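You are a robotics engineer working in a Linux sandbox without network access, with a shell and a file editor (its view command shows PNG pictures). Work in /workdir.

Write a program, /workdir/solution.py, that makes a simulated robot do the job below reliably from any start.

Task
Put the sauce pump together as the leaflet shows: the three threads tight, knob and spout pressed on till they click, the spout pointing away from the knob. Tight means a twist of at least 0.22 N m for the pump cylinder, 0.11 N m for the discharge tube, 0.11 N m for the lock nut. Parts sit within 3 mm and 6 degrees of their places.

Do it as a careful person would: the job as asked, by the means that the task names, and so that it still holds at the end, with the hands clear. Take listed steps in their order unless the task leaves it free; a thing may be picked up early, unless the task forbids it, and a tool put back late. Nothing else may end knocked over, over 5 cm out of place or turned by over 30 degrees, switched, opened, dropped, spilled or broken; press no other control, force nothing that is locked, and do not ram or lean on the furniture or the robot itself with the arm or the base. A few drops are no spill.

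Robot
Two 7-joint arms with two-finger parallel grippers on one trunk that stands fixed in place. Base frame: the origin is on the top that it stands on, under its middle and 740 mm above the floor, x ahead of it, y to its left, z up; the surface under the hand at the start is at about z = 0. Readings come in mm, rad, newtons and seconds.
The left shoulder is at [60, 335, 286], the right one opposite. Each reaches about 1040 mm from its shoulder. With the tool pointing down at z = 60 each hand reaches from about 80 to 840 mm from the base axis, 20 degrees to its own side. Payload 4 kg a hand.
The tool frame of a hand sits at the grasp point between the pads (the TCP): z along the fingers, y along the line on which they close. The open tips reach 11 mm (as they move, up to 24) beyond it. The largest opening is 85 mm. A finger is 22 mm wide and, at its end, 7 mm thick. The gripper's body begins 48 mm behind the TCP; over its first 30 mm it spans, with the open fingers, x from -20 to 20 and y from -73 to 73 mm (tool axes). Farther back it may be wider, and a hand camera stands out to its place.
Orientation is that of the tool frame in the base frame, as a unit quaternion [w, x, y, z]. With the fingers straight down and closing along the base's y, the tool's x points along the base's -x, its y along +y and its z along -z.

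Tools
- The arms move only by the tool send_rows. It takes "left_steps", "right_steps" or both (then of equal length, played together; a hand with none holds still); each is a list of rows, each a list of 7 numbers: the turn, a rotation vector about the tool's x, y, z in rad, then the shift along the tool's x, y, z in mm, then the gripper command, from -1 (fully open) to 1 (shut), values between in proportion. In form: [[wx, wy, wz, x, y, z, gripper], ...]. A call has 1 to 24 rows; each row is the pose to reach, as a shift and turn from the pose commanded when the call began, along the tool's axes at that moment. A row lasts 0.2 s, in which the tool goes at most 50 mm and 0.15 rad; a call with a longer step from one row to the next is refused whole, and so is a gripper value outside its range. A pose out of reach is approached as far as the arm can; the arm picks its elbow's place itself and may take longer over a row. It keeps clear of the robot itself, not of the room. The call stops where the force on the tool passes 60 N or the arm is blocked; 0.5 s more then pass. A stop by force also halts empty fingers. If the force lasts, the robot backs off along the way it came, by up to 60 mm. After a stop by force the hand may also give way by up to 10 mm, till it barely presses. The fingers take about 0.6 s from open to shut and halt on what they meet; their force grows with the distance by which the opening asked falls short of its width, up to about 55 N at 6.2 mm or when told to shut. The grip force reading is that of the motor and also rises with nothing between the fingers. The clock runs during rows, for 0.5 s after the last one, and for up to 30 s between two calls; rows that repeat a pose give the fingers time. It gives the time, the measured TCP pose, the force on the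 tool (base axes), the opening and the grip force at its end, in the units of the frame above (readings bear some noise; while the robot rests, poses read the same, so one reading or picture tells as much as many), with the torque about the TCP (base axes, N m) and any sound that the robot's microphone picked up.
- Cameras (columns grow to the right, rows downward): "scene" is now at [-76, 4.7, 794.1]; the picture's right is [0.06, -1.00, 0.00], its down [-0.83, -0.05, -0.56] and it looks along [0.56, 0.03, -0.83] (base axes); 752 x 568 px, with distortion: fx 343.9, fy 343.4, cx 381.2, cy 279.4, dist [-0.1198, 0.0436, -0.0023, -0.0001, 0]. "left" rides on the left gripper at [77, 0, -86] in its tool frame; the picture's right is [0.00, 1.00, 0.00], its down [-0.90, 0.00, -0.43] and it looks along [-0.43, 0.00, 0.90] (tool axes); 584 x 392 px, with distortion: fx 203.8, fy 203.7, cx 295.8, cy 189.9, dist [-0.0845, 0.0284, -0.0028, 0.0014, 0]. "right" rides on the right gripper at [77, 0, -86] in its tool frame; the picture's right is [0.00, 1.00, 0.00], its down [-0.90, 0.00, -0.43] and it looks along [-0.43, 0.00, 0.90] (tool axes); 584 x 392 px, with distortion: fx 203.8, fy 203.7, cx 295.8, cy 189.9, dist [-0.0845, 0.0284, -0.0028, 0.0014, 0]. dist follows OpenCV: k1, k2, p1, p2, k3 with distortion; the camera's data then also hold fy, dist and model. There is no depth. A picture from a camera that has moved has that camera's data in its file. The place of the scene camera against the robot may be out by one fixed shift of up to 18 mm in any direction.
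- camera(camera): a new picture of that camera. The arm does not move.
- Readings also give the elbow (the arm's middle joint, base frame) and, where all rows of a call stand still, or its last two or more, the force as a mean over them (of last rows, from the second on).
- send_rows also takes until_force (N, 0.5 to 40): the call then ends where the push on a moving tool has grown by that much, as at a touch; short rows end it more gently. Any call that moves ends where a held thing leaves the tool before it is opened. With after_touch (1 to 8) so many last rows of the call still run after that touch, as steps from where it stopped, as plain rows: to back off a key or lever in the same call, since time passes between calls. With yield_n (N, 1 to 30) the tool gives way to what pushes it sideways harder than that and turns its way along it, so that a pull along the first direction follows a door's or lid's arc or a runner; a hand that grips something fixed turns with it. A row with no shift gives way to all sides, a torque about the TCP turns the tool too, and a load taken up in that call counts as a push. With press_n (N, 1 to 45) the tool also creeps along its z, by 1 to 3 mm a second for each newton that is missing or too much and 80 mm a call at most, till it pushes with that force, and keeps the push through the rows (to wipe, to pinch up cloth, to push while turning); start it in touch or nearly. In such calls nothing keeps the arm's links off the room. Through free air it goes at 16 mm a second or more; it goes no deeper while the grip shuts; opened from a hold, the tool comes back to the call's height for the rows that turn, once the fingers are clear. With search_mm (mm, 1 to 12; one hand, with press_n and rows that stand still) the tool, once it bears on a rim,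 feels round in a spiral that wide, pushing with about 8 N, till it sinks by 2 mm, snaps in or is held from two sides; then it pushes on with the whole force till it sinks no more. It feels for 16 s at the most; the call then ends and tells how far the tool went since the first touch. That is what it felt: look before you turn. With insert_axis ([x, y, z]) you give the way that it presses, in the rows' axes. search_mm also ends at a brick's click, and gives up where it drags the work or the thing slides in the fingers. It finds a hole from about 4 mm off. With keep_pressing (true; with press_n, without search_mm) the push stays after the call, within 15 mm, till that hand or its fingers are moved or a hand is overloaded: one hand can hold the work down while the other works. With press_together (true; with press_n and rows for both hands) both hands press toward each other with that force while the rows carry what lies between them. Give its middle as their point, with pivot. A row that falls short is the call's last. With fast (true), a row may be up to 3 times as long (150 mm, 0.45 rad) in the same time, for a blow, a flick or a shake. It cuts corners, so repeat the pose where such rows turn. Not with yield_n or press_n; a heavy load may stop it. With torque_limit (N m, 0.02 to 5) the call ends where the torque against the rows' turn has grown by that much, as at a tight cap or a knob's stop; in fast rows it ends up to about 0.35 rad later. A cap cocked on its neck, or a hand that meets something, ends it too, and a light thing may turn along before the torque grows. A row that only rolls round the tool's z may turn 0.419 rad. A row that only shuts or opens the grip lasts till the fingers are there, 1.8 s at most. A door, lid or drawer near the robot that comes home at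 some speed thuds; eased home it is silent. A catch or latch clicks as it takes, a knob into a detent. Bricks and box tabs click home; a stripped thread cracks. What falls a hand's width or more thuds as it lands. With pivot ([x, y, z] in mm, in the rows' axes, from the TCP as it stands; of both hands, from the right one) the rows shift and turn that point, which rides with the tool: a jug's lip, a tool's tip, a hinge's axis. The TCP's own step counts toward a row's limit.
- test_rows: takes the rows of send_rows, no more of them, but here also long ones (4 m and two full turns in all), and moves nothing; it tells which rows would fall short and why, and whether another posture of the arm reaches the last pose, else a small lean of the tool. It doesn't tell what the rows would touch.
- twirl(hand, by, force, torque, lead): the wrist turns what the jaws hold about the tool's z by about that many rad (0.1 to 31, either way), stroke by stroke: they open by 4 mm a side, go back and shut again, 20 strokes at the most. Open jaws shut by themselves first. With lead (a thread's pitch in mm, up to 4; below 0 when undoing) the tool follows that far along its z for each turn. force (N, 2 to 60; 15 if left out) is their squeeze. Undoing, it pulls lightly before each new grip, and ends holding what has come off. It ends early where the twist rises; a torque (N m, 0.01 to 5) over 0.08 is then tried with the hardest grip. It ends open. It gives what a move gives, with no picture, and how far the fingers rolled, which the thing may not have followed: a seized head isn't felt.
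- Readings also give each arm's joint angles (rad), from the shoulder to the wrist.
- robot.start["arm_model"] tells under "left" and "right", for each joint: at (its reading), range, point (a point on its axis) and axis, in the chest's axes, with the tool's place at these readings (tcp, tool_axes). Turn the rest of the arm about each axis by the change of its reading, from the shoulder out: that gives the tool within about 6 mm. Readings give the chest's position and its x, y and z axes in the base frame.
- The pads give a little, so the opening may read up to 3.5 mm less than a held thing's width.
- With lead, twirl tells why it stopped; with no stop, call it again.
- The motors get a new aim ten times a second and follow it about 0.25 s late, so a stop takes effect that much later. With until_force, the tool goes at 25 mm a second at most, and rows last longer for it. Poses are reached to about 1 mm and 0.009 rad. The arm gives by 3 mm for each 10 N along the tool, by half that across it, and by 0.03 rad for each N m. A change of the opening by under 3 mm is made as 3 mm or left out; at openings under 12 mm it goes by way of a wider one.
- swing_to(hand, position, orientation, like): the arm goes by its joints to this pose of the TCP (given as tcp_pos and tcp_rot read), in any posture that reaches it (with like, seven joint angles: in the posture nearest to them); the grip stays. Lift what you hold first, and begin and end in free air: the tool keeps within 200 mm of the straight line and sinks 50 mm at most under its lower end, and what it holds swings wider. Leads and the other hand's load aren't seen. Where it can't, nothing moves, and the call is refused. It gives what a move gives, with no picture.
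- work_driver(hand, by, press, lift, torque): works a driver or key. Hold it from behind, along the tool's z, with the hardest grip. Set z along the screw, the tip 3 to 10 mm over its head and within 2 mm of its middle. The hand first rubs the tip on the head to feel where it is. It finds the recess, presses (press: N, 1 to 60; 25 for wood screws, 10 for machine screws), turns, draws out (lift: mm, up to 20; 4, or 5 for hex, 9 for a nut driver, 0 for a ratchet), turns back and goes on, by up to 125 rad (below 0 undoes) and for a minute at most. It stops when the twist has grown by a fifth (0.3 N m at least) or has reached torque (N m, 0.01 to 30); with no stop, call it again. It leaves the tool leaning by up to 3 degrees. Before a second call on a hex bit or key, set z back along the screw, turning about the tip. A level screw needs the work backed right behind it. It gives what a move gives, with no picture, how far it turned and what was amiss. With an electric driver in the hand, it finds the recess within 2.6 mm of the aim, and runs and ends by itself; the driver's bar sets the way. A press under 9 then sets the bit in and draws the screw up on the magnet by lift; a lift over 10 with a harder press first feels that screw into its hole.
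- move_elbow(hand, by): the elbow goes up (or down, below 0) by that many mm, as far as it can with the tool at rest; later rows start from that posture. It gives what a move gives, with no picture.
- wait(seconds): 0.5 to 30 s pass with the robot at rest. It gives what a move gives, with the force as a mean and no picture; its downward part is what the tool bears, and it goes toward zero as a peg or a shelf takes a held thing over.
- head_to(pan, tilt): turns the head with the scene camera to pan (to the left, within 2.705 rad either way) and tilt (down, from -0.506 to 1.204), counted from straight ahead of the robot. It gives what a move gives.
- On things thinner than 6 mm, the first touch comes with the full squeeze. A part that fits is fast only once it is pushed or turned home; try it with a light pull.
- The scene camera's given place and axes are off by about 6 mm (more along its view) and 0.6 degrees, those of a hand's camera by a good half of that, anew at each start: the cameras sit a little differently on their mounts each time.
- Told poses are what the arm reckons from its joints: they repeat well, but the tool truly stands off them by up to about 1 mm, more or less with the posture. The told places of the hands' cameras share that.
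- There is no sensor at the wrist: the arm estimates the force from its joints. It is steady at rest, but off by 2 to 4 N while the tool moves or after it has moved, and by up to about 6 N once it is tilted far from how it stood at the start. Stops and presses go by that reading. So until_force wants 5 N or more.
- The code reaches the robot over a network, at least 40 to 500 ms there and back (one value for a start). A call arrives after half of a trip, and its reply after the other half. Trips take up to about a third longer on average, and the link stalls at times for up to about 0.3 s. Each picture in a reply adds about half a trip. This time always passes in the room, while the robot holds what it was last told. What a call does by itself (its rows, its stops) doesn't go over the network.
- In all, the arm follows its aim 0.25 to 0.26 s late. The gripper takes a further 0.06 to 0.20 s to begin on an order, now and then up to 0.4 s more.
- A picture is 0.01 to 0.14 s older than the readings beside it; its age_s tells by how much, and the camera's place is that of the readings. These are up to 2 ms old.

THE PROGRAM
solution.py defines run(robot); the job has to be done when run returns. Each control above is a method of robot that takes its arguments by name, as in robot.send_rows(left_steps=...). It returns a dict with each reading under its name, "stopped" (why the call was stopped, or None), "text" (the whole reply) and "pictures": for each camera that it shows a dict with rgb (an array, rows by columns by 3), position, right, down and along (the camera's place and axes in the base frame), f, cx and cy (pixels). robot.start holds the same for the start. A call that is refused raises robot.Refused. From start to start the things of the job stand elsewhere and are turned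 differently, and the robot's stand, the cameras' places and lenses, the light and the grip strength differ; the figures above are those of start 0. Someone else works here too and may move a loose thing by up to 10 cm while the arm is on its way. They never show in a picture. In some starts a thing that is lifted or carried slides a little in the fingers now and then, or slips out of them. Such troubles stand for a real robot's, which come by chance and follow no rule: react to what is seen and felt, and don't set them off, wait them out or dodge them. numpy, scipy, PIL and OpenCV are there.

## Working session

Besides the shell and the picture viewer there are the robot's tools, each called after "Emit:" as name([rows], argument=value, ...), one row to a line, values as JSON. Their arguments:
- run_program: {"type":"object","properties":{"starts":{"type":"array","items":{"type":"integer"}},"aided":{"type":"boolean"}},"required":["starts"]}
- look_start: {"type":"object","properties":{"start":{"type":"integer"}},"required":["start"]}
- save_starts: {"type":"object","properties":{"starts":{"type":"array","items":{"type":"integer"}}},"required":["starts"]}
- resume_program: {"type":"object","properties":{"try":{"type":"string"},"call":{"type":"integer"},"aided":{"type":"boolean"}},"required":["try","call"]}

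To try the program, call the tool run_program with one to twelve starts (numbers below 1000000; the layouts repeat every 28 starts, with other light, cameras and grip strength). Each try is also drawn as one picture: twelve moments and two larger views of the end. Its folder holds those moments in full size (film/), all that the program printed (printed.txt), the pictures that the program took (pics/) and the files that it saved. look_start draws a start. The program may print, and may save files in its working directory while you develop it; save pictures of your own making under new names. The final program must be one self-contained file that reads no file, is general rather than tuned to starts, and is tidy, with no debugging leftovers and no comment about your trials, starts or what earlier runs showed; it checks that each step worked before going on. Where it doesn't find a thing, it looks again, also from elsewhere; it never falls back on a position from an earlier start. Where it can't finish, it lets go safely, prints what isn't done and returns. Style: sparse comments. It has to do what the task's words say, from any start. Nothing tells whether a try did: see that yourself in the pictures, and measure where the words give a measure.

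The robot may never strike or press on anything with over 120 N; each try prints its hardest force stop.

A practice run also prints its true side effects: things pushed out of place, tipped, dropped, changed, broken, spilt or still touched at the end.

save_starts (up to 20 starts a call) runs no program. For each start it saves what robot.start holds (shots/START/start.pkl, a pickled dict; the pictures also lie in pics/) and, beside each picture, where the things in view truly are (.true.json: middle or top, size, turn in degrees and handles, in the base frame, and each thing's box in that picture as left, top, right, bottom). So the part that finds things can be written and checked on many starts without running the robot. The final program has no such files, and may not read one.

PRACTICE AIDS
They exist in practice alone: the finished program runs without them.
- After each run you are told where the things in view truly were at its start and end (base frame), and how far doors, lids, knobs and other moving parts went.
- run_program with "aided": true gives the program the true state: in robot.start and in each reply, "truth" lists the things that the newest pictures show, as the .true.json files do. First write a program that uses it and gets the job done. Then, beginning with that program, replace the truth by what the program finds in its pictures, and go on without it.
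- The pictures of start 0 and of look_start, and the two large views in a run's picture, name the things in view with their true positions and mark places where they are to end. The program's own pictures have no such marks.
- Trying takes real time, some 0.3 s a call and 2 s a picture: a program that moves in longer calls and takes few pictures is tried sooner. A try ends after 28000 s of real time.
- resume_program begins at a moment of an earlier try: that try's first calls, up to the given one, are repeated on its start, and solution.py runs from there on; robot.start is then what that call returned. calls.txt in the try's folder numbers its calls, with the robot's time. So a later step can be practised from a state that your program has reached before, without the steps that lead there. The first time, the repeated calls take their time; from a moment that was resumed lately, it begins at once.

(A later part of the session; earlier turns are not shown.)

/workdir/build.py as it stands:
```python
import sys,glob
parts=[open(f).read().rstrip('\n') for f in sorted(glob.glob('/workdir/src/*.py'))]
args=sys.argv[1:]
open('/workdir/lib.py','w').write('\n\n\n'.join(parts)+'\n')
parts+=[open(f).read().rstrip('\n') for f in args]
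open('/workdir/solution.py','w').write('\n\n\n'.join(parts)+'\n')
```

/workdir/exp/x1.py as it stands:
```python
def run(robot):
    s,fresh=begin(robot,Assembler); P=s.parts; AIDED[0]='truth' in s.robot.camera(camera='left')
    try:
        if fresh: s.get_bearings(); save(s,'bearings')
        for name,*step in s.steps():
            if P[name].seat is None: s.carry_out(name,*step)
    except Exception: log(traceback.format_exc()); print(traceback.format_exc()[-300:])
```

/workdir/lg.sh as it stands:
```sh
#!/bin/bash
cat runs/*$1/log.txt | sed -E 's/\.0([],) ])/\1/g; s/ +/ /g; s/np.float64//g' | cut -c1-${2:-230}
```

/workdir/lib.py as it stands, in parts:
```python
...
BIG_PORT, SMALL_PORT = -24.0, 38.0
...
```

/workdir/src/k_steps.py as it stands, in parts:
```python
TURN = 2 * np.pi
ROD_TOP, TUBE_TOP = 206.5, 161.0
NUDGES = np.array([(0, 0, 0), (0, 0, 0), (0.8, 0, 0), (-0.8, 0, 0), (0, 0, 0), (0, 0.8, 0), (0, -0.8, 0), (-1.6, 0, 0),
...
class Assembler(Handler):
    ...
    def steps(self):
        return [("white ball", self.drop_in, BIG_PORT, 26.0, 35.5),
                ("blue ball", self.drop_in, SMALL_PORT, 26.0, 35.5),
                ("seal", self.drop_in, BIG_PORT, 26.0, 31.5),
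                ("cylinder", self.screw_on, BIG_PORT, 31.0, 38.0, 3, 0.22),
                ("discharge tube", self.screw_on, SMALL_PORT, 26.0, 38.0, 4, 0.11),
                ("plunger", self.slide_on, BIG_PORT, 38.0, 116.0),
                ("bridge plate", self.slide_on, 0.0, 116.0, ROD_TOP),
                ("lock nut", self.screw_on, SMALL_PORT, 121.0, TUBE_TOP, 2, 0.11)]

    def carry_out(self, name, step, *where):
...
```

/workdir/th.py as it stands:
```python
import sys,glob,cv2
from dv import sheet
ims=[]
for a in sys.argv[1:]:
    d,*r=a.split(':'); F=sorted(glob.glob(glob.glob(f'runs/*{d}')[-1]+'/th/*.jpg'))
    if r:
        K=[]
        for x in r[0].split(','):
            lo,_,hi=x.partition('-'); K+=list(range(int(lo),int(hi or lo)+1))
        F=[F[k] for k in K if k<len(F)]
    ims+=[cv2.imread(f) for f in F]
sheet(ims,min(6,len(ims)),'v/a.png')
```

View /workdir/v/l007.png

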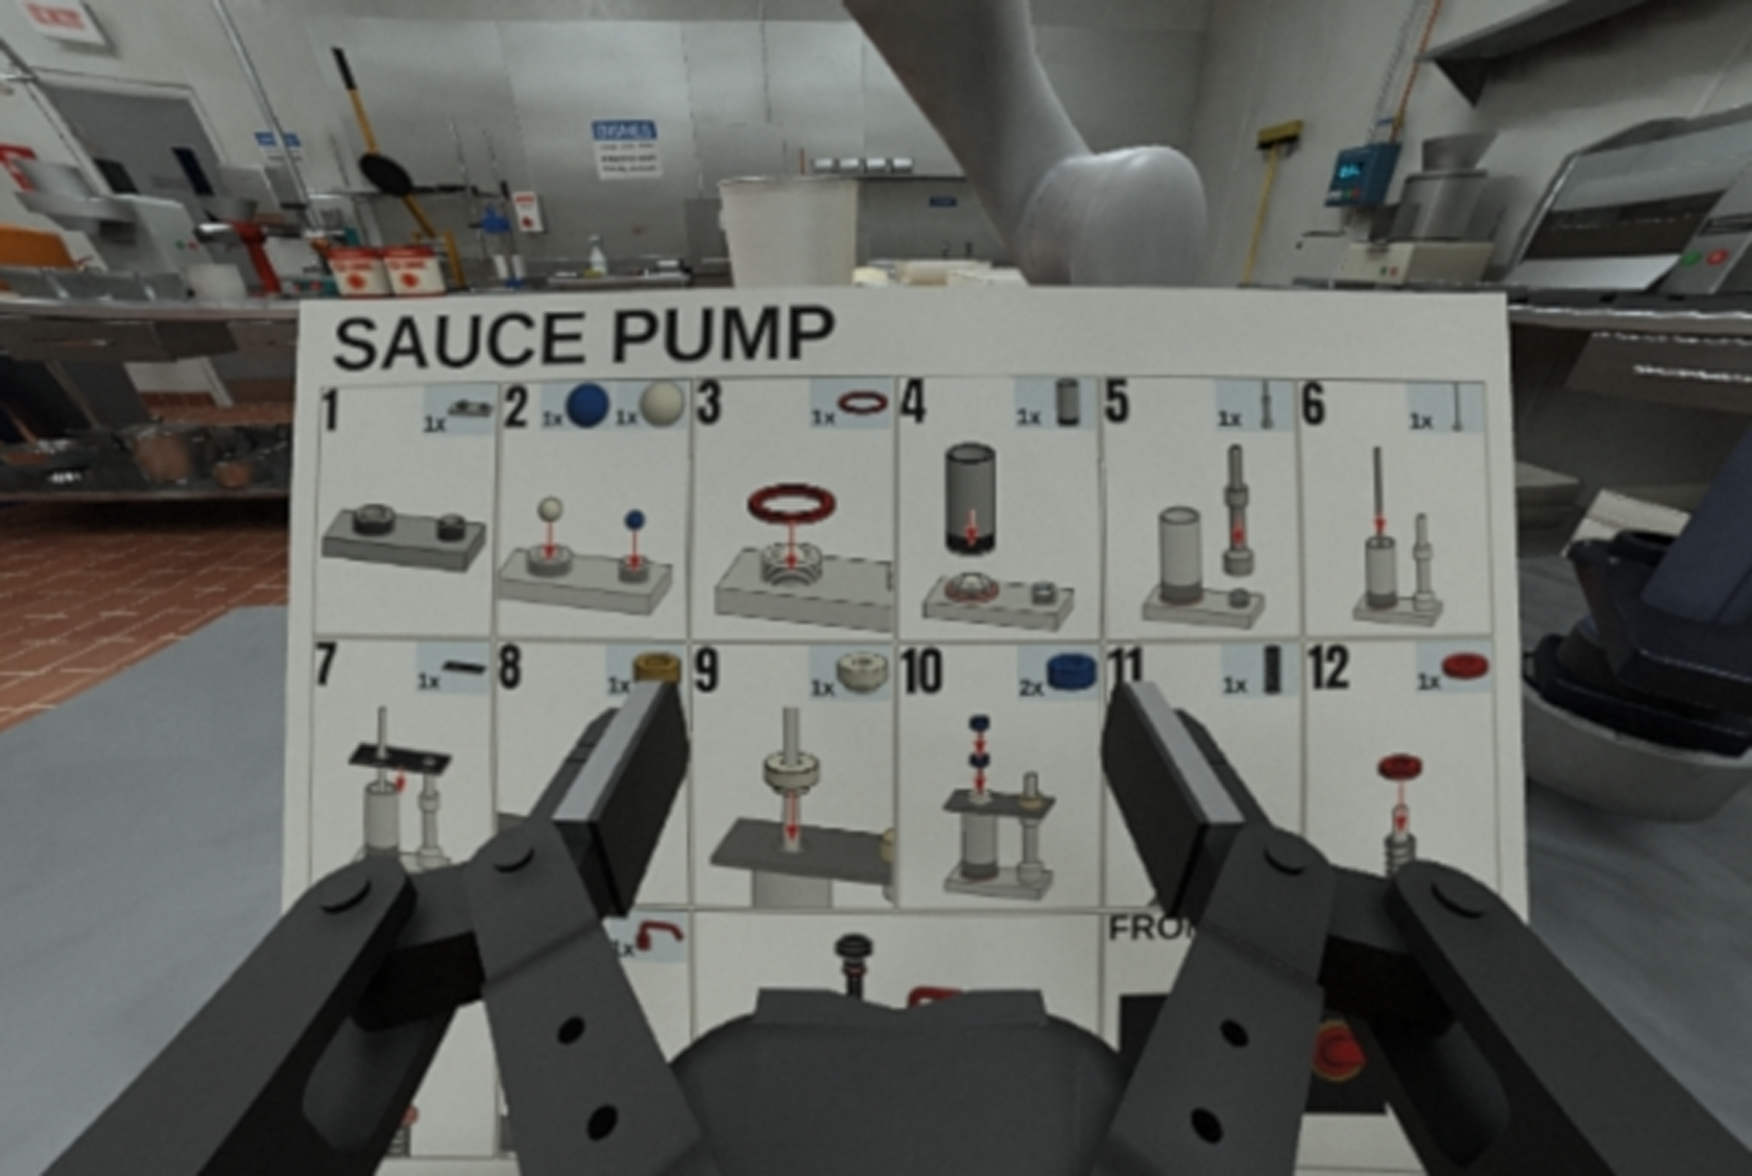

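View /workdir/v/l014.png

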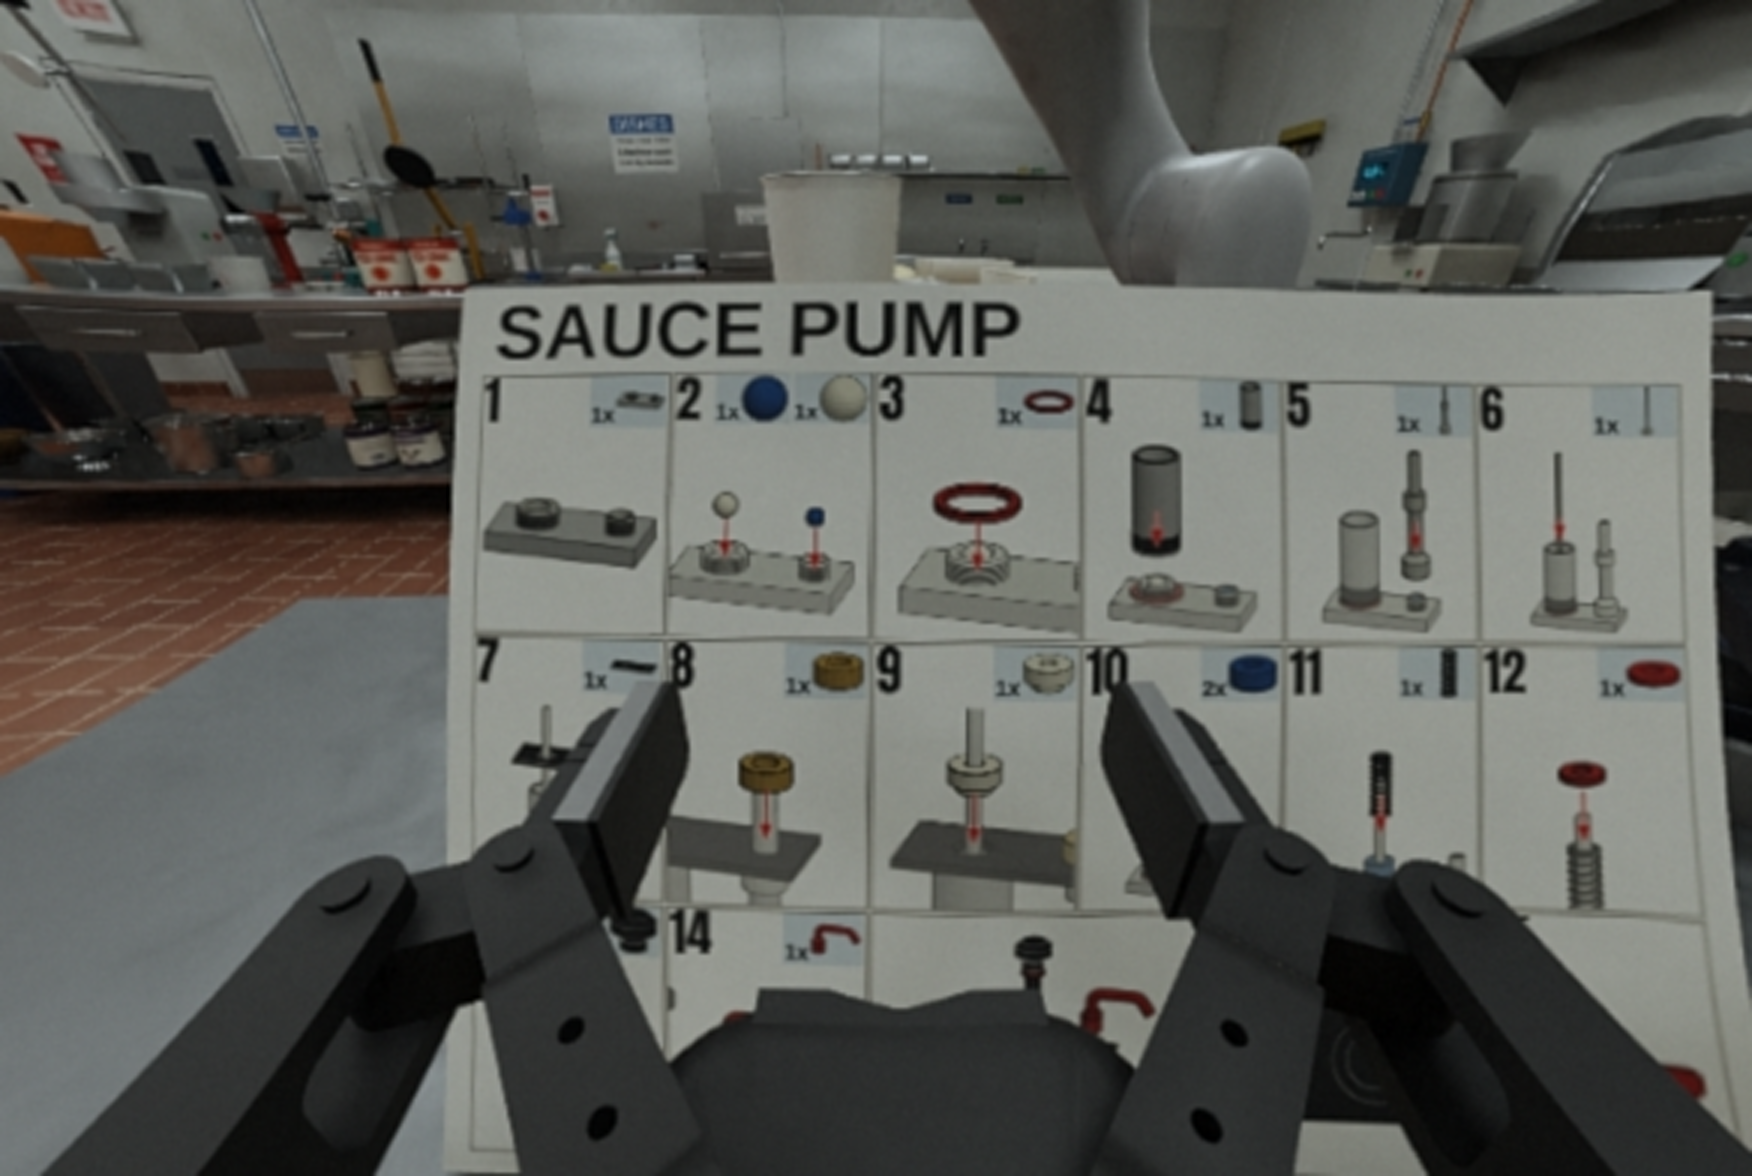

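```bash
cd /workdir && python3 - <<'E'
import re
p='src/k_steps.py'; s=open(p).read()
s=s.replace("ROD_TOP, TUBE_TOP = 206.5, 161.0","ROD_TOP, TUBE_TOP = 218.5, 161.0")
s=s.replace('("plunger", self.slide_on, BIG_PORT, 38.0, 116.0)','("plunger", self.slide_on, BIG_PORT, 50.0, 116.0)')
s=s.replace('''("lock nut", self.screw_on, SMALL_PORT, 121.0, TUBE_TOP, 2, 0.11)]''','''("lock nut", self.screw_on, SMALL_PORT, 121.0, TUBE_TOP, 2, 0.11)]''')
open(p,'w').write(s)
p='exp/x1.py'; s=open(p).read()
s=s.replace("if P[name].seat is None: s.carry_out(name,*step)","if P[name].seat is None: s.carry_out(name,*step)\n            if name=='bridge plate': break")
open(p,'w').write(s)
E
python3 build.py exp/dev.py exp/x1.py
```

```text
(no output)
```

Emit:
resume_program(try="034_start8", call=308, aided=true)

```text
start 8: the program ran to its end; ended at 821 s after 54 calls; force stops 0; side effects: none; picture: runs/037_start8/film.png
truly, at the start (base frame, mm): large valve ball middle [386.0, 27.0, 20.0], turned 72.0 degrees; cylinder seal middle [651.0, -28.0, 23.0], turned 135.0 degrees; plunger middle [610.0, -267.0, 96.0], turned 67.0 degrees; bridge plate middle [435.0, 230.0, 24.0], turned 135.0 degrees; guide bush middle [642.0, 41.0, 20.0], turned -141.0 degrees; gauging collar middle [752.0, -108.0, 22.0], turned 135.0 degrees; gauging collar middle [706.0, -154.0, 22.0], turned 135.0 degrees; return spring middle [358.0, -1.0, 37.0], turned 37.0 degrees; spring washer middle [516.0, 106.0, 24.0], turned 135.0 degrees; pump cylinder middle [772.0, -51.0, 33.0], turned -140.0 degrees; discharge tube middle [487.0, -130.0, 23.0], turned -84.0 degrees; lock nut middle [385.0, 156.0, 18.0], turned -30.0 degrees; pump knob middle [274.0, 277.0, 16.0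], turned -16.0 degrees; pump spout middle [553.0, 14.0, 21.0], turned 164.0 degrees; sauce pump leaflet middle [318.0, -220.0, 133.0], turned 140.0 degrees; pump body middle [484.0, -10.0, 25.0], turned 135.0 degrees
truly, at the end (base frame, mm): cylinder seal middle [507.0, -25.0, 28.0], turned 107.0 degrees; plunger middle [506.0, -25.0, 134.0], turned 55.0 degrees; bridge plate middle [492.0, -5.0, 119.0], turned 124.0 degrees; guide bush middle [642.0, 42.0, 20.0], turned -141.0 degrees; gauging collar middle [752.0, -108.0, 22.0], turned 135.0 degrees; gauging collar middle [706.0, -154.0, 22.0], turned 135.0 degrees; return spring middle [358.0, -1.0, 37.0], turned 37.0 degrees; spring washer middle [517.0, 107.0, 24.0], turned 135.0 degrees; pump cylinder middle [506.0, -25.0, 73.0], turned 168.0 degrees; discharge tube middle [471.0, 27.0, 94.0], turned -60.0 degrees; lock nut middle [385.0, 156.0, 18.0], turned -30.0 degrees; pump knob middle [274.0, 277.0, 16.0], turned -16.0 degrees; pump spout middle [553.0, 14.0, 21.0], turned 164.0 degrees; pump body middle [493.0, -5.0, 25.0], turned 124.0 degrees; pump drying board middle [517.0, 22.0, 13.0], turned 135.0 degrees; sauce pump leaflet middle [318.0, -220.0, 133.0], turned 140.0 degrees
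checkpoint (5.9806975801127615, '/workdir/runs/034_start8/ck_308.pkl')
```

```bash
cd /workdir && ./lg.sh 037_start8 260; python3 th.py 037_start8
```

```text
[711s c309] plan plunger 0.1s right final w 7.8 pitch 0 tool tilt 0 -> 0 from [-270. 93.3 96.8] t 0.1
[729s c316] examine plunger 0.1s True [-270. 92.6 96.2] t 0.3 like 1.40 th [0, 1]
[738s c321] taken plunger width 8.1/7.8 now 8.1 grip 41.7
[746s c325] held plunger 0.55 d [-0.43 0.91 -0.42] [ 0.1 -0.2 0. ] end [ -0.87 0.18 163.69] th 2
[746s c325] pump 0.4s 0.68 [-1.5 -9.2 0.3] -11.4 [3, 4]
[762s c332] down: end [-23.7 -1.1 49.7] F [-0.9 2.7 3.6] [('plunger', [-24.4, -4.2, 133.8], 55, 0, [50, 219])]
[766s c335] [('plunger', [-25.8, -4.2, 133.8], 55, 0, [50, 218]), ('ump body', [-2.5, -9.2, 24.8], 124, 0, [12, 38])]
[766s c335] === checkpoint plunger
[766s c335] plan bridge plate 0.1s right final w 56 pitch 0 tool tilt 1 -> 0 from [ 205.4 -135.2 23.7] t 0.8
[775s c340] examine bridge plate 0.2s True [ 204.7 -134.9 23.7] t 0.9 like 1.12 th [5, 6]
[786s c346] taken bridge plate width 56.0/56 now 56 grip 32.0
[794s c350] held bridge plate 0.67 d [ 0.6 0.93 -0.35] [-0.3 -0.2 -0. ] end [20.26 0.87 14.76] th 7
[794s c350] pump 0.4s 0.68 [-2.2 -8.4 -0. ] -10.9 [8, 9]
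[816s c359] down: end [ 0.1 0.5 116.9] F [ 0.7 -0.2 2.9] STOP [('ge plate', [-1.8, -8.5, 118.8], 124, 0, [116, 122])]
[820s c362] [('plunger', [-25.8, -4.2, 133.8], 55, 0, [50, 218]), ('ge plate', [-1.8, -8.5, 118.8], 124, 0, [116, 121]), ('ump body', [-2.5, -9.2, 24.8], 124, 0, [12, 38])]
[820s c362] === checkpoint bridge plate
```

View /workdir/v/a.png

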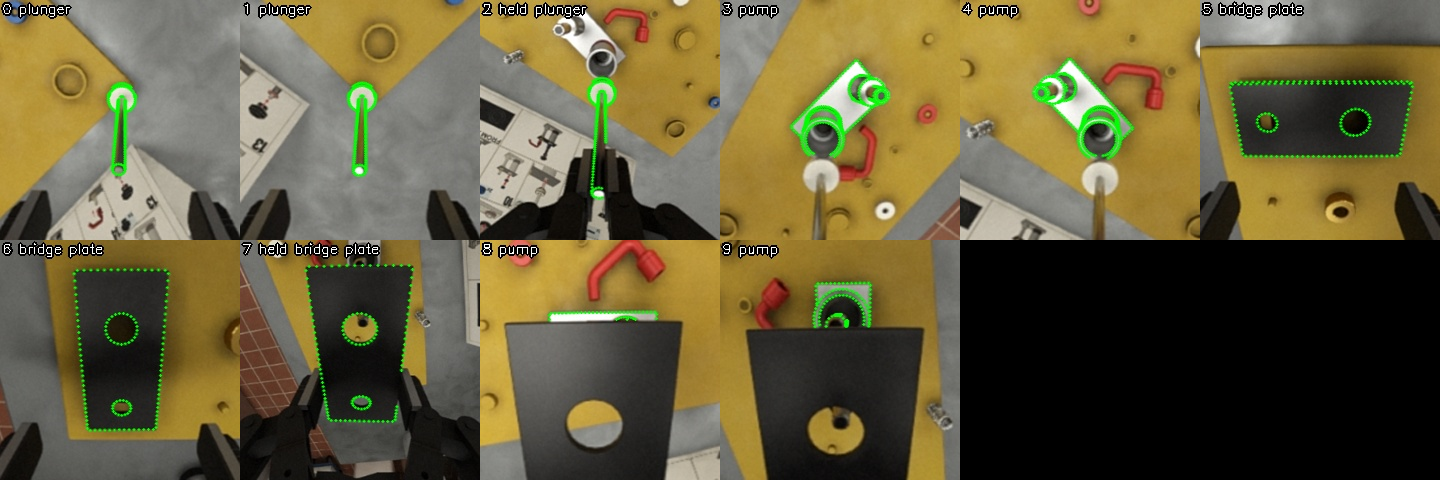

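```bash
cd /workdir && sed -i "s/if name=='bridge plate': break/if name=='lock nut': break/" exp/x1.py && python3 build.py exp/dev.py exp/x1.py
```

```text
(no output)
```

Emit:
resume_program(try="037_start8", call=362, aided=true)

```text
start 8: the program ran to its end; ended at 2234 s after 1012 calls; force stops 0; side effects: sp plate is still touched; picture: runs/038_start8/film.png
truly, at the start (base frame, mm): large valve ball middle [386.0, 27.0, 20.0], turned 72.0 degrees; cylinder seal middle [651.0, -28.0, 23.0], turned 135.0 degrees; plunger middle [610.0, -267.0, 96.0], turned 67.0 degrees; bridge plate middle [435.0, 230.0, 24.0], turned 135.0 degrees; guide bush middle [642.0, 41.0, 20.0], turned -141.0 degrees; gauging collar middle [752.0, -108.0, 22.0], turned 135.0 degrees; gauging collar middle [706.0, -154.0, 22.0], turned 135.0 degrees; return spring middle [358.0, -1.0, 37.0], turned 37.0 degrees; spring washer middle [516.0, 106.0, 24.0], turned 135.0 degrees; pump cylinder middle [772.0, -51.0, 33.0], turned -140.0 degrees; discharge tube middle [487.0, -130.0, 23.0], turned -84.0 degrees; lock nut middle [385.0, 156.0, 18.0], turned -30.0 degrees; pump knob middle [274.0, 277.0, 16.0], turned -16.0 degrees; pump spout middle [553.0, 14.0, 21.0], turned 164.0 degrees; sauce pump leaflet middle [318.0, -220.0, 133.0], turned 140.0 degrees; pump body middle [484.0, -10.0, 25.0], turned 135.0 degrees
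truly, at the end (base frame, mm): cylinder seal middle [491.0, -11.0, 28.0], turned 104.0 degrees; plunger middle [494.0, -8.0, 135.0], turned 50.0 degrees; bridge plate middle [482.0, 14.0, 119.0], turned 130.0 degrees; guide bush middle [643.0, 41.0, 20.0], turned -141.0 degrees; gauging collar middle [752.0, -108.0, 22.0], turned 135.0 degrees; gauging collar middle [706.0, -154.0, 22.0], turned 135.0 degrees; return spring middle [358.0, -1.0, 37.0], turned 37.0 degrees; spring washer middle [517.0, 106.0, 24.0], turned 135.0 degrees; pump cylinder middle [490.0, -12.0, 73.0], turned 165.0 degrees; discharge tube middle [458.0, 42.0, 94.0], turned -63.0 degrees; lock nut middle [458.0, 42.0, 131.0], turned -143.0 degrees; pump knob middle [274.0, 277.0, 16.0], turned -16.0 degrees; pump spout middle [553.0, 14.0, 21.0], turned 164.0 degrees; pump body middle [478.0, 9.0, 25.0], turned 121.0 degrees; pump drying board middle [517.0, 21.0, 13.0], turned 135.0 degrees; sauce pump leaflet middle [324.0, -236.0, 133.0], turned 135.0 degrees
checkpoint (5.363977146953876, '/workdir/runs/037_start8/ck_362.pkl')
the lock nut would not go into its place
the lock nut did not come tight
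the right arm found no way to [ 527. -125.   69.]
the right arm found no way to [ 527. -125.   69.]
the right arm found no way to [ 527. -125.   69.]
e,*step)
                             ~~~~~~~~~~~^^^^^^^^^^^^
  File "solution.py", line 1856, in g
    try: r=f(s,*a,**k)
           ~^^^^^^^^^^
  File "solution.py", line 1814, in carry_out
    raise Trouble(f"the {name} could not be mounted")
<run_path>.Trouble: the lock nut could not be mounted
```

```bash
cd /workdir && ./lg.sh 038_start8 200 | head -34; ./lg.sh 038_start8 200 | grep -n -E "press rows|!" | head -60
```

```text
[822s c363] plan lock nut 0.3s right final w 27.2 pitch 0 tool tilt 1 -> 0 from [188.4 -47. 18.5] t 0.9
[833s c368] examine lock nut 0.4s True [188.3 -46.9 17.7] t 2 like 0.95 th [0, 1]
[844s c373] taken lock nut width 28.0/27.2 now 28 grip 40.9
[853s c377] held lock nut 0.56 d [-0.34 0.62 0.38] [-0. -0.5 -0. ] end [-0.38 0.66 25.75] th 2
[853s c377] pump 0.4s 0.58 [-1.8 -9.3 -0.2] -10.8 [3, 4]
[863s c382] down: end [ 38.4 0.3 129.7] F [-1.1 0.6 1.5] STOP [('lock nut', [35, -17, 135.8], -19, 0, [130, 142])]
[868s c385] fast False [-1. -1.3 5.6 -1.85]
[881s c392] down: end [ 38.7 0.4 129.7] F [1.1 1.4 3.4] STOP [('lock nut', [35, -17, 135.8], -19, 0, [130, 142])]
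[886s c395] fast False [ 1. -0.3 5.2 -0.85]
[898s c402] down: end [ 38.1 -0.3 132.9] F [-0.5 2.6 1.2] STOP [('lock nut', [34.3, -17.7, 139.8], -20, 0, [133, 146])]
[903s c405] fast False [1. 0. 3.3 1.38]
[915s c412] down: end [ 38.6 0.5 129.6] F [0.6 0.5 2.5] STOP [('lock nut', [35, -17, 135.8], -20, 0, [130, 142])]
[920s c415] fast False [-0.4 1. 4.7 -1.57]
[931s c420] held lock nut 0.56 d [-0.3 0.19 0.42] [ 0.1 -1.8 0. ] end [-0.86 0.84 26.17] th 5
[931s c420] pump 0.5s 0.57 [-1.4 -9.4 -0.2] -11 [6, 7]
[941s c427] down: end [ 38.1 -0.4 160.3] F [0.8 0.9 2.2] STOP [('lock nut', [35, -18.4, 166.8], -20, 1, [161, 174])]
[947s c430] fast False [0.9 0.2 3. 1.6]
[955s c437] down: end [ 37.1 0.3 160.5] F [-0.5 -0.1 1.2] STOP [('lock nut', [34.3, -17.7, 166.8], -20, 1, [161, 174])]
[960s c440] fast False [ 0.3 -0.3 4.1 0.18]
[969s c447] down: end [ 38.5 -1.3 160.1] F [-0.3 0.6 1.7] STOP [('lock nut', [34.3, -19.1, 166.8], -20, 1, [161, 174])]
[975s c450] fast False [ 0.7 -1. 3.9 0.97]
[983s c457] down: end [ 39.7 0.3 159.9] F [-0.3 -0.4 2.9] STOP [('lock nut', [37.1, -17.7, 166.8], -20, 1, [161, 173])]
[988s c460] fast False [2.1 0.8 4.4 0.15]
[998s c465] held lock nut 0.61 d [-0.22 -0.06 0.3 ] [ 0.1 -1.5 0. ] end [-1.23 0.77 26.46] th 8
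[998s c465] pump 0.4s 0.59 [-1.3 -9.4 0. ] -11.1 [9, 10]
[1008s c472] down: end [ 36.6 -0.7 160.3] F [0.3 0.3 3.2] STOP [('lock nut', [33.6, -18.4, 167.8], -21, 2, [161, 174])]
[1013s c475] fast False [ 1.7 0.9 4.9 -0.73]
[1021s c482] down: end [ 37.1 0.6 160.1] F [0.5 1.2 1.7] STOP [('lock nut', [33.6, -17, 167.8], -21, 2, [161, 174])]
[1026s c485] fast False [ 0.5 -0.5 4.6 -0.25]
[1034s c492] down: end [ 38.7 -0.8 159.8] F [0.3 0.8 2.6] STOP [('lock nut', [35, -18.4, 166.8], -21, 2, [161, 174])]
[1039s c495] fast False [ 1.4 0.3 4.6 -0.2]
[1047s c502] down: end [ 37.7 -1.4 159.8] F [-0.6 0.7 1.9] STOP [('lock nut', [34.3, -19.1, 166.8], -21, 2, [161, 174])]
[1053s c505] fast False [ 0.7 -1.3 4.7 0.13]
[1062s c510] held lock nut 0.63 d [-0.19 0.04 0.12] [ 0.1 -1.2 0. ] end [-1.55 0.8 26.57] th 11
42:[1103s c536] ! insert the lock nut would not go into its place
81:[1355s c695] press rows 7 z 154.7 yaw -42 F [-0.8 1. -0.3] M [-0.3 0.15 0. ] w 27.7 STOP
82:[1370s c703] press rows 8 z 154.1 yaw -105 F [ 2. 9.2 14.6] M [-0.12 -0.24 -0.02] w 26.9 
83:[1384s c711] press rows 8 z 154.1 yaw -99 F [ 0.6 5.3 13.1] M [ 0.23 -0.44 -0.01] w 26.9 
84:[1395s c717] press rows 7 z 153.9 yaw -87 F [ 2. 6.2 13.2] M [-0.12 -0.15 -0.1 ] w 26.9 
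85:[1406s c723] press rows 6 z 153.7 yaw -76 F [-1.5 4. 13.9] M [-0.03 -0.47 -0.16] w 28 
86:[1420s c731] press rows 6 z 153.9 yaw -76 F [-0.2 3.2 13.3] M [ 0.12 -0.39 -0.09] w 27.2 
87:[1430s c737] press rows 6 z 153.5 yaw -71 F [-2.6 1.3 14.5] M [ 0.1 -0.38 -0.08] w 26.9 
88:[1443s c745] press rows 5 z 152.4 yaw -65 F [ 0. 1.1 13.2] M [ 0.12 0.14 -0.05] w 26.9 
89:[1455s c753] press rows 5 z 152.2 yaw -64 F [-1.5 0.2 13.1] M [-0.12 -0.01 -0.09] w 26.9 
90:[1469s c761] press rows 6 z 152 yaw -70 F [-2.6 -0.3 12.4] M [-0.15 -0.24 -0.13] w 26.9 
91:[1470s c762] press rows 1 z 151.9 yaw -73 F [-1.1 -0.2 14.6] M [-0.18 0.06 -0.12] w 26.9 
92:[1471s c763] press rows 1 z 151.9 yaw -76 F [-1.8 -0.4 15.6] M [-0.1 -0.07 -0.11] w 26.9 
93:[1472s c764] press rows 1 z 151.9 yaw -79 F [-2.7 -0.1 15.8] M [-0.13 -0.09 -0.03] w 26.9 
94:[1473s c765] press rows 1 z 151.8 yaw -82 F [-2.3 1.1 14. ] M [-0.1 -0.16 -0.06] w 26.9 
95:[1474s c766] press rows 1 z 151.8 yaw -84 F [-2. -0.5 14.3] M [ 0. -0.38 -0.12] w 26.9 
96:[1476s c767] press rows 1 z 151.7 yaw -87 F [-2.7 -0.5 13.6] M [ 0.01 -0.28 -0.09] w 26.9 
97:[1477s c768] press rows 1 z 151.7 yaw -90 F [-2.6 0.1 15.9] M [-0.11 -0.28 -0.11] w 26.9 
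98:[1478s c769] press rows 1 z 151.6 yaw -93 F [-1.5 1.9 13.2] M [-0.14 -0.18 -0.12] w 26.9 
99:[1479s c770] press rows 1 z 151.6 yaw -96 F [-1.5 0. 15.8] M [-0.14 -0.07 -0.18] w 26.9 
100:[1480s c771] press rows 1 z 151.6 yaw -99 F [-0.7 -0.1 15.5] M [-0.09 0.06 -0.13] w 26.9 
101:[1482s c772] press rows 1 z 151.6 yaw -101 F [-0.3 -0.6 15.2] M [-0.05 0.09 -0.1 ] w 26.9 
102:[1483s c773] press rows 1 z 151.7 yaw -104 F [-0.4 -1. 15.3] M [-0.07 0.04 -0.11] w 26.9 
103:[1502s c781] press rows 7 z 151.5 yaw -87 F [-0.8 2.6 12.9] M [-0.07 -0.18 -0.05] w 26.3 
104:[1503s c782] press rows 1 z 151.4 yaw -90 F [ 0. 1.7 14.9] M [ 0.03 -0.26 0.02] w 26.3 
105:[1504s c783] press rows 1 z 151.4 yaw -93 F [-1.6 1.4 14.6] M [ 0.05 -0.18 -0.01] w 26.3 
106:[1506s c784] press rows 1 z 151.4 yaw -96 F [-2.3 1.6 14.7] M [-0.06 -0.24 -0.05] w 26.3 
107:[1507s c785] press rows 1 z 151.4 yaw -99 F [-1.5 0.5 15. ] M [ 0.02 -0.22 -0.05] w 26.3 
108:[1508s c786] press rows 1 z 151.4 yaw -101 F [-1. 0.8 14.5] M [ 0.06 -0.22 -0.12] w 26.3 
109:[1509s c787] press rows 1 z 151.3 yaw -104 F [-0.4 0.4 15.1] M [ 0.04 -0.01 -0.02] w 26.3 
110:[1510s c788] press rows 1 z 151.5 yaw -107 F [-0.5 0.6 15.6] M [ 0.01 -0.13 -0.12] w 26.3 
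111:[1511s c789] press rows 1 z 151.5 yaw -110 F [-2. 0.2 14.2] M [-0.09 -0.26 -0.13] w 26.3 
112:[1513s c790] press rows 1 z 151.5 yaw -113 F [-1.8 1.1 14.6] M [-0.13 -0.23 -0.21] w 26.3 
113:[1514s c791] press rows 1 z 151.4 yaw -116 F [-0.9 1.3 15.2] M [-0.28 -0.12 -0.18] w 26.3 
114:[1515s c792] press rows 1 z 151.4 yaw -119 F [-1.3 0.5 16.4] M [ 0.06 -0.14 -0.09] w 26.3 
115:[1516s c793] press rows 1 z 151.3 yaw -121 F [-0.6 0.3 15.5] M [ 0.1 -0.03 -0.07] w 26.3 
116:[1530s c801] press rows 8 z 150.5 yaw -104 F [ 0. 2.6 15. ] M [-0.1 0.06 -0.03] w 28 
117:[1532s c802] press rows 1 z 150.5 yaw -107 F [-0.3 2.1 12.9] M [-0.11 -0.07 -0.07] w 28 
118:[1533s c803] press rows 1 z 150.5 yaw -110 F [-0.9 0.7 15.8] M [-0.11 0.09 0.02] w 28 
119:[1534s c804] press rows 1 z 150.4 yaw -113 F [-0.1 1.8 14.3] M [-0.07 0.22 0.01] w 28 
120:[1536s c805] press rows 1 z 150.4 yaw -115 F [-0.9 1.3 14.6] M [-0.08 -0.16 0.02] w 28 
121:[1537s c806] press rows 1 z 150.4 yaw -119 F [-1.3 0.5 15.7] M [ 0.14 -0.04 0.07] w 28 
122:[1538s c807] press rows 1 z 150.4 yaw -121 F [-0.3 0.6 15.4] M [ 0.06 -0.11 0.02] w 28 
123:[1539s c808] press rows 1 z 150.3 yaw -124 F [-1.9 0.7 14.7] M [-0.1 -0.14 -0.01] w 28 
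124:[1540s c809] press rows 1 z 150.3 yaw -127 F [-2. 0.9 16.2] M [-0.07 -0.21 0.01] w 28 
125:[1542s c810] press rows 1 z 150.3 yaw -130 F [-2.3 1.2 13.7] M [-0.04 -0.23 -0.07] w 28 
126:[1543s c811] press rows 1 z 150.3 yaw -133 F [-1.9 1.5 14.8] M [-0.07 -0.03 -0.07] w 28 
127:[1544s c812] press rows 1 z 150.3 yaw -136 F [-1.9 0.8 14.6] M [ 0.01 -0.02 -0.04] w 28 
128:[1545s c813] press rows 1 z 150.2 yaw -138 F [-1.3 1.6 14.9] M [-0.1 0. -0.1] w 28 
129:[1555s c821] press rows 1 z 150.8 yaw -139 F [-3.5 0.2 9.9] M [ 0.01 0.15 -0.12] w 28 
130:[1556s c822] press rows 1 z 150.8 yaw -141 F [-3.3 -0.9 13.9] M [ 0.1 0.28 -0.12] w 28 
131:[1558s c823] press rows 1 z 150.8 yaw -144 F [-4.1 -0.4 16. ] M [-0.01 0.34 -0.11] w 28 
132:[1559s c824] press rows 1 z 150.7 yaw -147 F [-3.1 0.3 12.1] M [ 0.01 0.12 -0.07] w 28 
133:[1560s c825] press rows 1 z 150.7 yaw -150 F [-3.6 -1.2 15.5] M [ 0.03 0.26 -0.17] w 28 
134:[1562s c826] press rows 1 z 150.9 yaw -153 F [-3.4 -0.4 16.1] M [-0.05 0.26 -0.16] w 28 
135:[1563s c827] press rows 1 z 150.8 yaw -156 F [-3.7 -0.5 15.9] M [-0.12 0.19 -0.19] w 28 
136:[1564s c828] press rows 1 z 150.8 yaw -159 F [-4.1 -0.6 13.6] M [-0.04 0.05 -0.17] w 28 
137:[1565s c829] press rows 1 z 150.7 yaw -161 F [-5.2 -0.8 15.3] M [ 0.03 -0.08 -0.16] w 28 
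138:[1566s c830] press rows 1 z 150.7 yaw -164 F [-4.3 -0.1 13.8] M [ 0.03 -0.09 -0.18] w 28 
139:[1568s c831] press rows 1 z 150.6 yaw -167 F [-4.5 -0.1 12.9] M [ 0.15 -0.11 -0.16] w 28 
```

```bash
cd /workdir && ./lg.sh 038_start8 200 | sed -n 42,81p | cut -c1-170; ./lg.sh 038_start8 200 | grep -v "press rows 1 " | sed -n '96,140p' | cut -c1-170
```

```text
[1103s c536] ! insert the lock nut would not go into its place
[1112s c539] held lock nut 0.47 d [ 0.09 -0.13 -0.06] [-0. -1.3 -0. ] end [-1.59 0.67 26.5 ] th 14
[1120s c543] plan lock nut 0.2s right final w 27.2 pitch 0 tool tilt 0 -> 0 from [-132. 54. 18.] t 0.0
[1130s c548] examine lock nut 0.4s True [-131.7 53.6 17.7] t 1.2 like 0.92 th [15, 16]
[1142s c554] taken lock nut width 27.7/27.2 now 27.7 grip 40.5
[1151s c558] held lock nut 0.55 d [-0.32 0.77 0.34] [ 0.1 -1.2 0. ] end [-0.64 0.76 25.32] th 17
[1151s c558] pump 0.4s 0.29 [ 1.9 -10. -0.7] -14.8 [18, 19]
[1157s c562] down: end [ 37.9 -0.2 161.1] F [-0.4 0.2 2.2] STOP [('lock nut', [37.8, -21.2, 166.8], -6, 1, [161, 173])]
[1162s c565] fast False [ 1. 0. 4.4 -0. ]
[1171s c572] down: end [ 37.4 -0.1 160.9] F [ 0.6 -0.7 1.9] STOP [('lock nut', [37.8, -21.2, 166.8], -7, 1, [161, 173])]
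[1176s c575] fast False [ 0.7 -0.8 4.6 0. ]
[1182s c580] down: end [ 37.3 -0.5 160.8] F [ 1.1 -0.4 3.4] STOP [('lock nut', [37.8, -21.2, 166.8], -7, 2, [160, 174])]
[1187s c583] fast False [ 2.2 -0.8 4.4 1. ]
[1195s c590] down: end [ 38.2 0.1 160.8] F [-0.2 -0.3 0.2] STOP [('lock nut', [38.5, -20.5, 166.8], -7, 2, [160, 174])]
[1200s c593] fast False [-0.7 -0.8 4.1 -0.07]
[1211s c599] held lock nut 0.63 d [-0.32 0.02 0.17] [ 0. -4.5 0. ] end [-1.43 0.78 25.45] th 20
[1211s c599] pump 0.4s 0.34 [ 4.9 -10.7 -0.8] -14.8 [21, 22]
[1221s c606] down: end [ 37.9 -0.1 161.1] F [0.6 0.4 0.6] STOP [('lock nut', [41.3, -21.9, 167.8], -12, 6, [160, 176])]
[1226s c609] fast False [ 1.1 -0.6 4.8 -0.15]
[1234s c616] down: end [ 37. 0.4 160.2] F [-0.4 1.2 2.3] STOP [('lock nut', [40.6, -21.2, 166.8], -12, 7, [159, 175])]
[1239s c619] fast False [ 1.4 -0.8 4.4 0.6]
[1247s c626] down: end [ 38.5 0.2 160.2] F [0.4 1. 2.1] STOP [('lock nut', [42, -21.2, 166.8], -12, 7, [159, 175])]
[1252s c629] fast False [1.2 0.1 4.4 0.05]
[1260s c636] down: end [ 39. 1.3 160.4] F [0.4 0.2 3.2] STOP [('lock nut', [42.7, -20.5, 166.8], -12, 6, [159, 175])]
[1265s c639] fast False [2.3 0.3 4.1 0.87]
[1274s c644] held lock nut 0.62 d [-0.55 -0.03 1.36] [ 0. -8.6 0. ] end [-2.86 0.74 26.66] th 23
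[1274s c644] pump 0.4s 0.57 [ 13.5 -13. 0.1] -14.8 [24, 25]
[1283s c650] down: end [ 36.7 -1.1 160.3] F [0.5 0.1 2.6] STOP [('lock nut', [48.4, -24.7, 167.8], -14, 2, [161, 174])]
[1288s c653] fast False [ 1.3 -1.4 4.9 0.23]
[1294s c658] down: end [ 37.2 -0.3 160. ] F [0.1 0.5 2.6] STOP [('lock nut', [49.1, -24, 166.8], -14, 2, [161, 174])]
[1299s c661] fast False [ 1.6 -0.6 4.7 0.22]
[1307s c668] down: end [ 39.6 -0.3 159.9] F [-0.7 -0.4 0.8] STOP [('lock nut', [51.2, -24.7, 166.8], -14, 2, [161, 174])]
[1312s c671] fast False [-0.1 -1.1 4.5 -0.12]
[1319s c676] down: end [ 37.3 -1.5 160.2] F [-0.9 -0.1 2.1] STOP [('lock nut', [49.1, -25.5, 166.8], -14, 2, [161, 174])]
[1326s c679] fast False [ 1. -0.1 3.4 1.3]
[1336s c684] held lock nut 0.66 d [ 0.07 -0.04 -0.06] [-0. -1.1 -0. ] end [-2.9 0.71 26.57] th 26
[1336s c684] pump 0.4s 0.59 [ 13.8 -12.8 0.1] -14.9 [27, 28]
[1348s c691] down: end [ 37.3 1.2 128.8] F [ 1.1 -0.1 3.5] STOP [('lock nut', [49.8, -21.9, 135.8], -14, 0, [130, 142])]
[1353s c694] fast True [ 0.9 -8. 2.3 6.57]
[1355s c695] press rows 7 z 154.7 yaw -42 F [-0.8 1. -0.3] M [-0.3 0.15 0. ] w 27.7 STOP
[1587s c848] > send_rows {'press_n': 15, 'keep_pressing': True} right hand out of reach, approached as far as the arm can: row 1 (row 1: joint 7 at its end (1 is at the s
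[1588s c849] > send_rows {'press_n': 15, 'keep_pressing': True} right hand out of reach, approached as far as the arm can: row 1 (row 1: joint 7 at its end (1 is at the s
[1589s c850] > send_rows {'press_n': 15, 'keep_pressing': True} right hand out of reach, approached as far as the arm can: row 1 (row 1: joint 7 at its end (1 is at the s
[1590s c851] > send_rows {'press_n': 15, 'keep_pressing': True} right hand out of reach, approached as far as the arm can: row 1 (row 1: joint 7 at its end (1 is at the s
[1592s c852] > send_rows {'press_n': 15, 'keep_pressing': True} right hand out of reach, approached as far as the arm can: row 1 (row 1: joint 7 at its end (1 is at the s
[1593s c853] > send_rows {'press_n': 15, 'keep_pressing': True} right hand out of reach, approached as far as the arm can: row 1 (row 1: joint 7 at its end (1 is at the s
[1594s c854] > send_rows {} the right upper arm leant on something, up to 4 N
[1595s c855] > send_rows {} the right upper arm leant on something, up to 8 N
[1596s c856] > send_rows {} the right upper arm leant on something, up to 5 N
[1598s c857] > send_rows {} the right upper arm leant on something, up to 32 N | hardest press of base, trunk or arm so far: 32 N
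[1599s c858] > send_rows {} right hand out of reach, approached as far as the arm can: row 1 (row 1: joint 6, 7 at its end (1 is at the shoulder); short by 3 mm and 0.017
[1600s c859] > send_rows {} the right upper arm leant on something, up to 34 N | hardest press of base, trunk or arm so far: 34 N
[1601s c860] > send_rows {} the right upper arm leant on something, up to 34 N | hardest press of base, trunk or arm so far: 34 N
[1603s c861] > send_rows {'torque_limit': 0.3, 'press_n': 14, 'keep_pressing': True} the right upper arm leant on something, up to 33 N | hardest press of base, trunk or 
[1604s c862] > send_rows {'press_n': 15, 'keep_pressing': True} right hand out of reach, approached as far as the arm can: row 1 (row 1: joint 7 at its end (1 is at the s
[1605s c863] > send_rows {'press_n': 15, 'keep_pressing': True} right hand out of reach, approached as far as the arm can: row 1 (row 1: joint 6, 7 at its end (1 is at th
[1606s c864] > send_rows {'press_n': 15, 'keep_pressing': True} right hand out of reach, approached as far as the arm can: row 1 (row 1: joint 6, 7 at its end (1 is at th
[1607s c865] > send_rows {'press_n': 15, 'keep_pressing': True} right hand out of reach, approached as far as the arm can: row 1 (row 1: joint 6, 7 at its end (1 is at th
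[1609s c866] > send_rows {'press_n': 15, 'keep_pressing': True} right hand out of reach, approached as far as the arm can: row 1 (row 1: joint 6, 7 at its end (1 is at th
[1610s c867] > send_rows {'press_n': 15, 'keep_pressing': True} right hand out of reach, approached as far as the arm can: row 1 (row 1: joint 6, 7 at its end (1 is at th
[1611s c868] > send_rows {'press_n': 15, 'keep_pressing': True} right hand out of reach, approached as far as the arm can: row 1 (row 1: joint 6, 7 at its end (1 is at th
[1612s c869] > send_rows {'press_n': 15, 'keep_pressing': True} right hand out of reach, approached as far as the arm can: row 1 (row 1: joint 6, 7 at its end (1 is at th
[1613s c870] > send_rows {'press_n': 15, 'keep_pressing': True} right hand out of reach, approached as far as the arm can: row 1 (row 1: joint 6, 7 at its end (1 is at th
[1614s c871] > send_rows {'press_n': 15, 'keep_pressing': True} right hand out of reach, approached as far as the arm can: row 1 (row 1: joint 6, 7 at its end (1 is at th
[1616s c872] > send_rows {'press_n': 15, 'keep_pressing': True} right hand out of reach, approached as far as the arm can: row 1 (row 1: joint 6, 7 at its end (1 is at th
[1617s c873] > send_rows {'press_n': 15, 'keep_pressing': True} right hand out of reach, approached as far as the arm can: row 1 (row 1: joint 6, 7 at its end (1 is at th
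[1618s c874] > send_rows {} the right upper arm leant on something, up to 46 N | hardest press of base, trunk or arm so far: 46 N
[1619s c875] > send_rows {} the right upper arm leant on something, up to 44 N | hardest press of base, trunk or arm so far: 46 N
[1620s c876] > send_rows {} the right upper arm leant on something, up to 36 N | hardest press of base, trunk or arm so far: 46 N
[1622s c877] > send_rows {} the right upper arm leant on something, up to 13 N | hardest press of base, trunk or arm so far: 46 N
[1623s c878] > send_rows {} hardest press of base, trunk or arm so far: 46 N
[1624s c879] > send_rows {} hardest press of base, trunk or arm so far: 46 N
[1625s c880] > send_rows {} hardest press of base, trunk or arm so far: 46 N
[1627s c881] > send_rows {'torque_limit': 0.3, 'press_n': 14, 'keep_pressing': True} hardest press of base, trunk or arm so far: 46 N
[1628s c882] > send_rows {'press_n': 15, 'keep_pressing': True} hardest press of base, trunk or arm so far: 46 N
[1629s c883] > send_rows {'press_n': 15, 'keep_pressing': True} right hand out of reach, approached as far as the arm can: row 1 (row 1: joint 7 at its end (1 is at the s
[1630s c884] > send_rows {'press_n': 15, 'keep_pressing': True} right hand out of reach, approached as far as the arm can: row 1 (row 1: joint 7 at its end (1 is at the s
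[1631s c885] > send_rows {'press_n': 15, 'keep_pressing': True} right hand out of reach, approached as far as the arm can: row 1 (row 1: joint 7 at its end (1 is at the s
[1633s c886] > send_rows {'press_n': 15, 'keep_pressing': True} right hand out of reach, approached as far as the arm can: row 1 (row 1: joint 7 at its end (1 is at the s
[1634s c887] > send_rows {'press_n': 15, 'keep_pressing': True} right hand out of reach, approached as far as the arm can: row 1 (row 1: joint 7 at its end (1 is at the s
[1635s c888] > send_rows {'press_n': 15, 'keep_pressing': True} right hand out of reach, approached as far as the arm can: row 1 (row 1: joint 7 at its end (1 is at the s
[1636s c889] > send_rows {'press_n': 15, 'keep_pressing': True} right hand out of reach, approached as far as the arm can: row 1 (row 1: joint 7 at its end (1 is at the s
[1637s c890] > send_rows {'press_n': 15, 'keep_pressing': True} right hand out of reach, approached as far as the arm can: row 1 (row 1: joint 7 at its end (1 is at the s
[1638s c891] > send_rows {'press_n': 15, 'keep_pressing': True} right hand out of reach, approached as far as the arm can: row 1 (row 1: joint 7 at its end (1 is at the s
[1640s c892] > send_rows {'press_n': 15, 'keep_pressing': True} right hand out of reach, approached as far as the arm can: row 1 (row 1: joint 7 at its end (1 is at the s
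```

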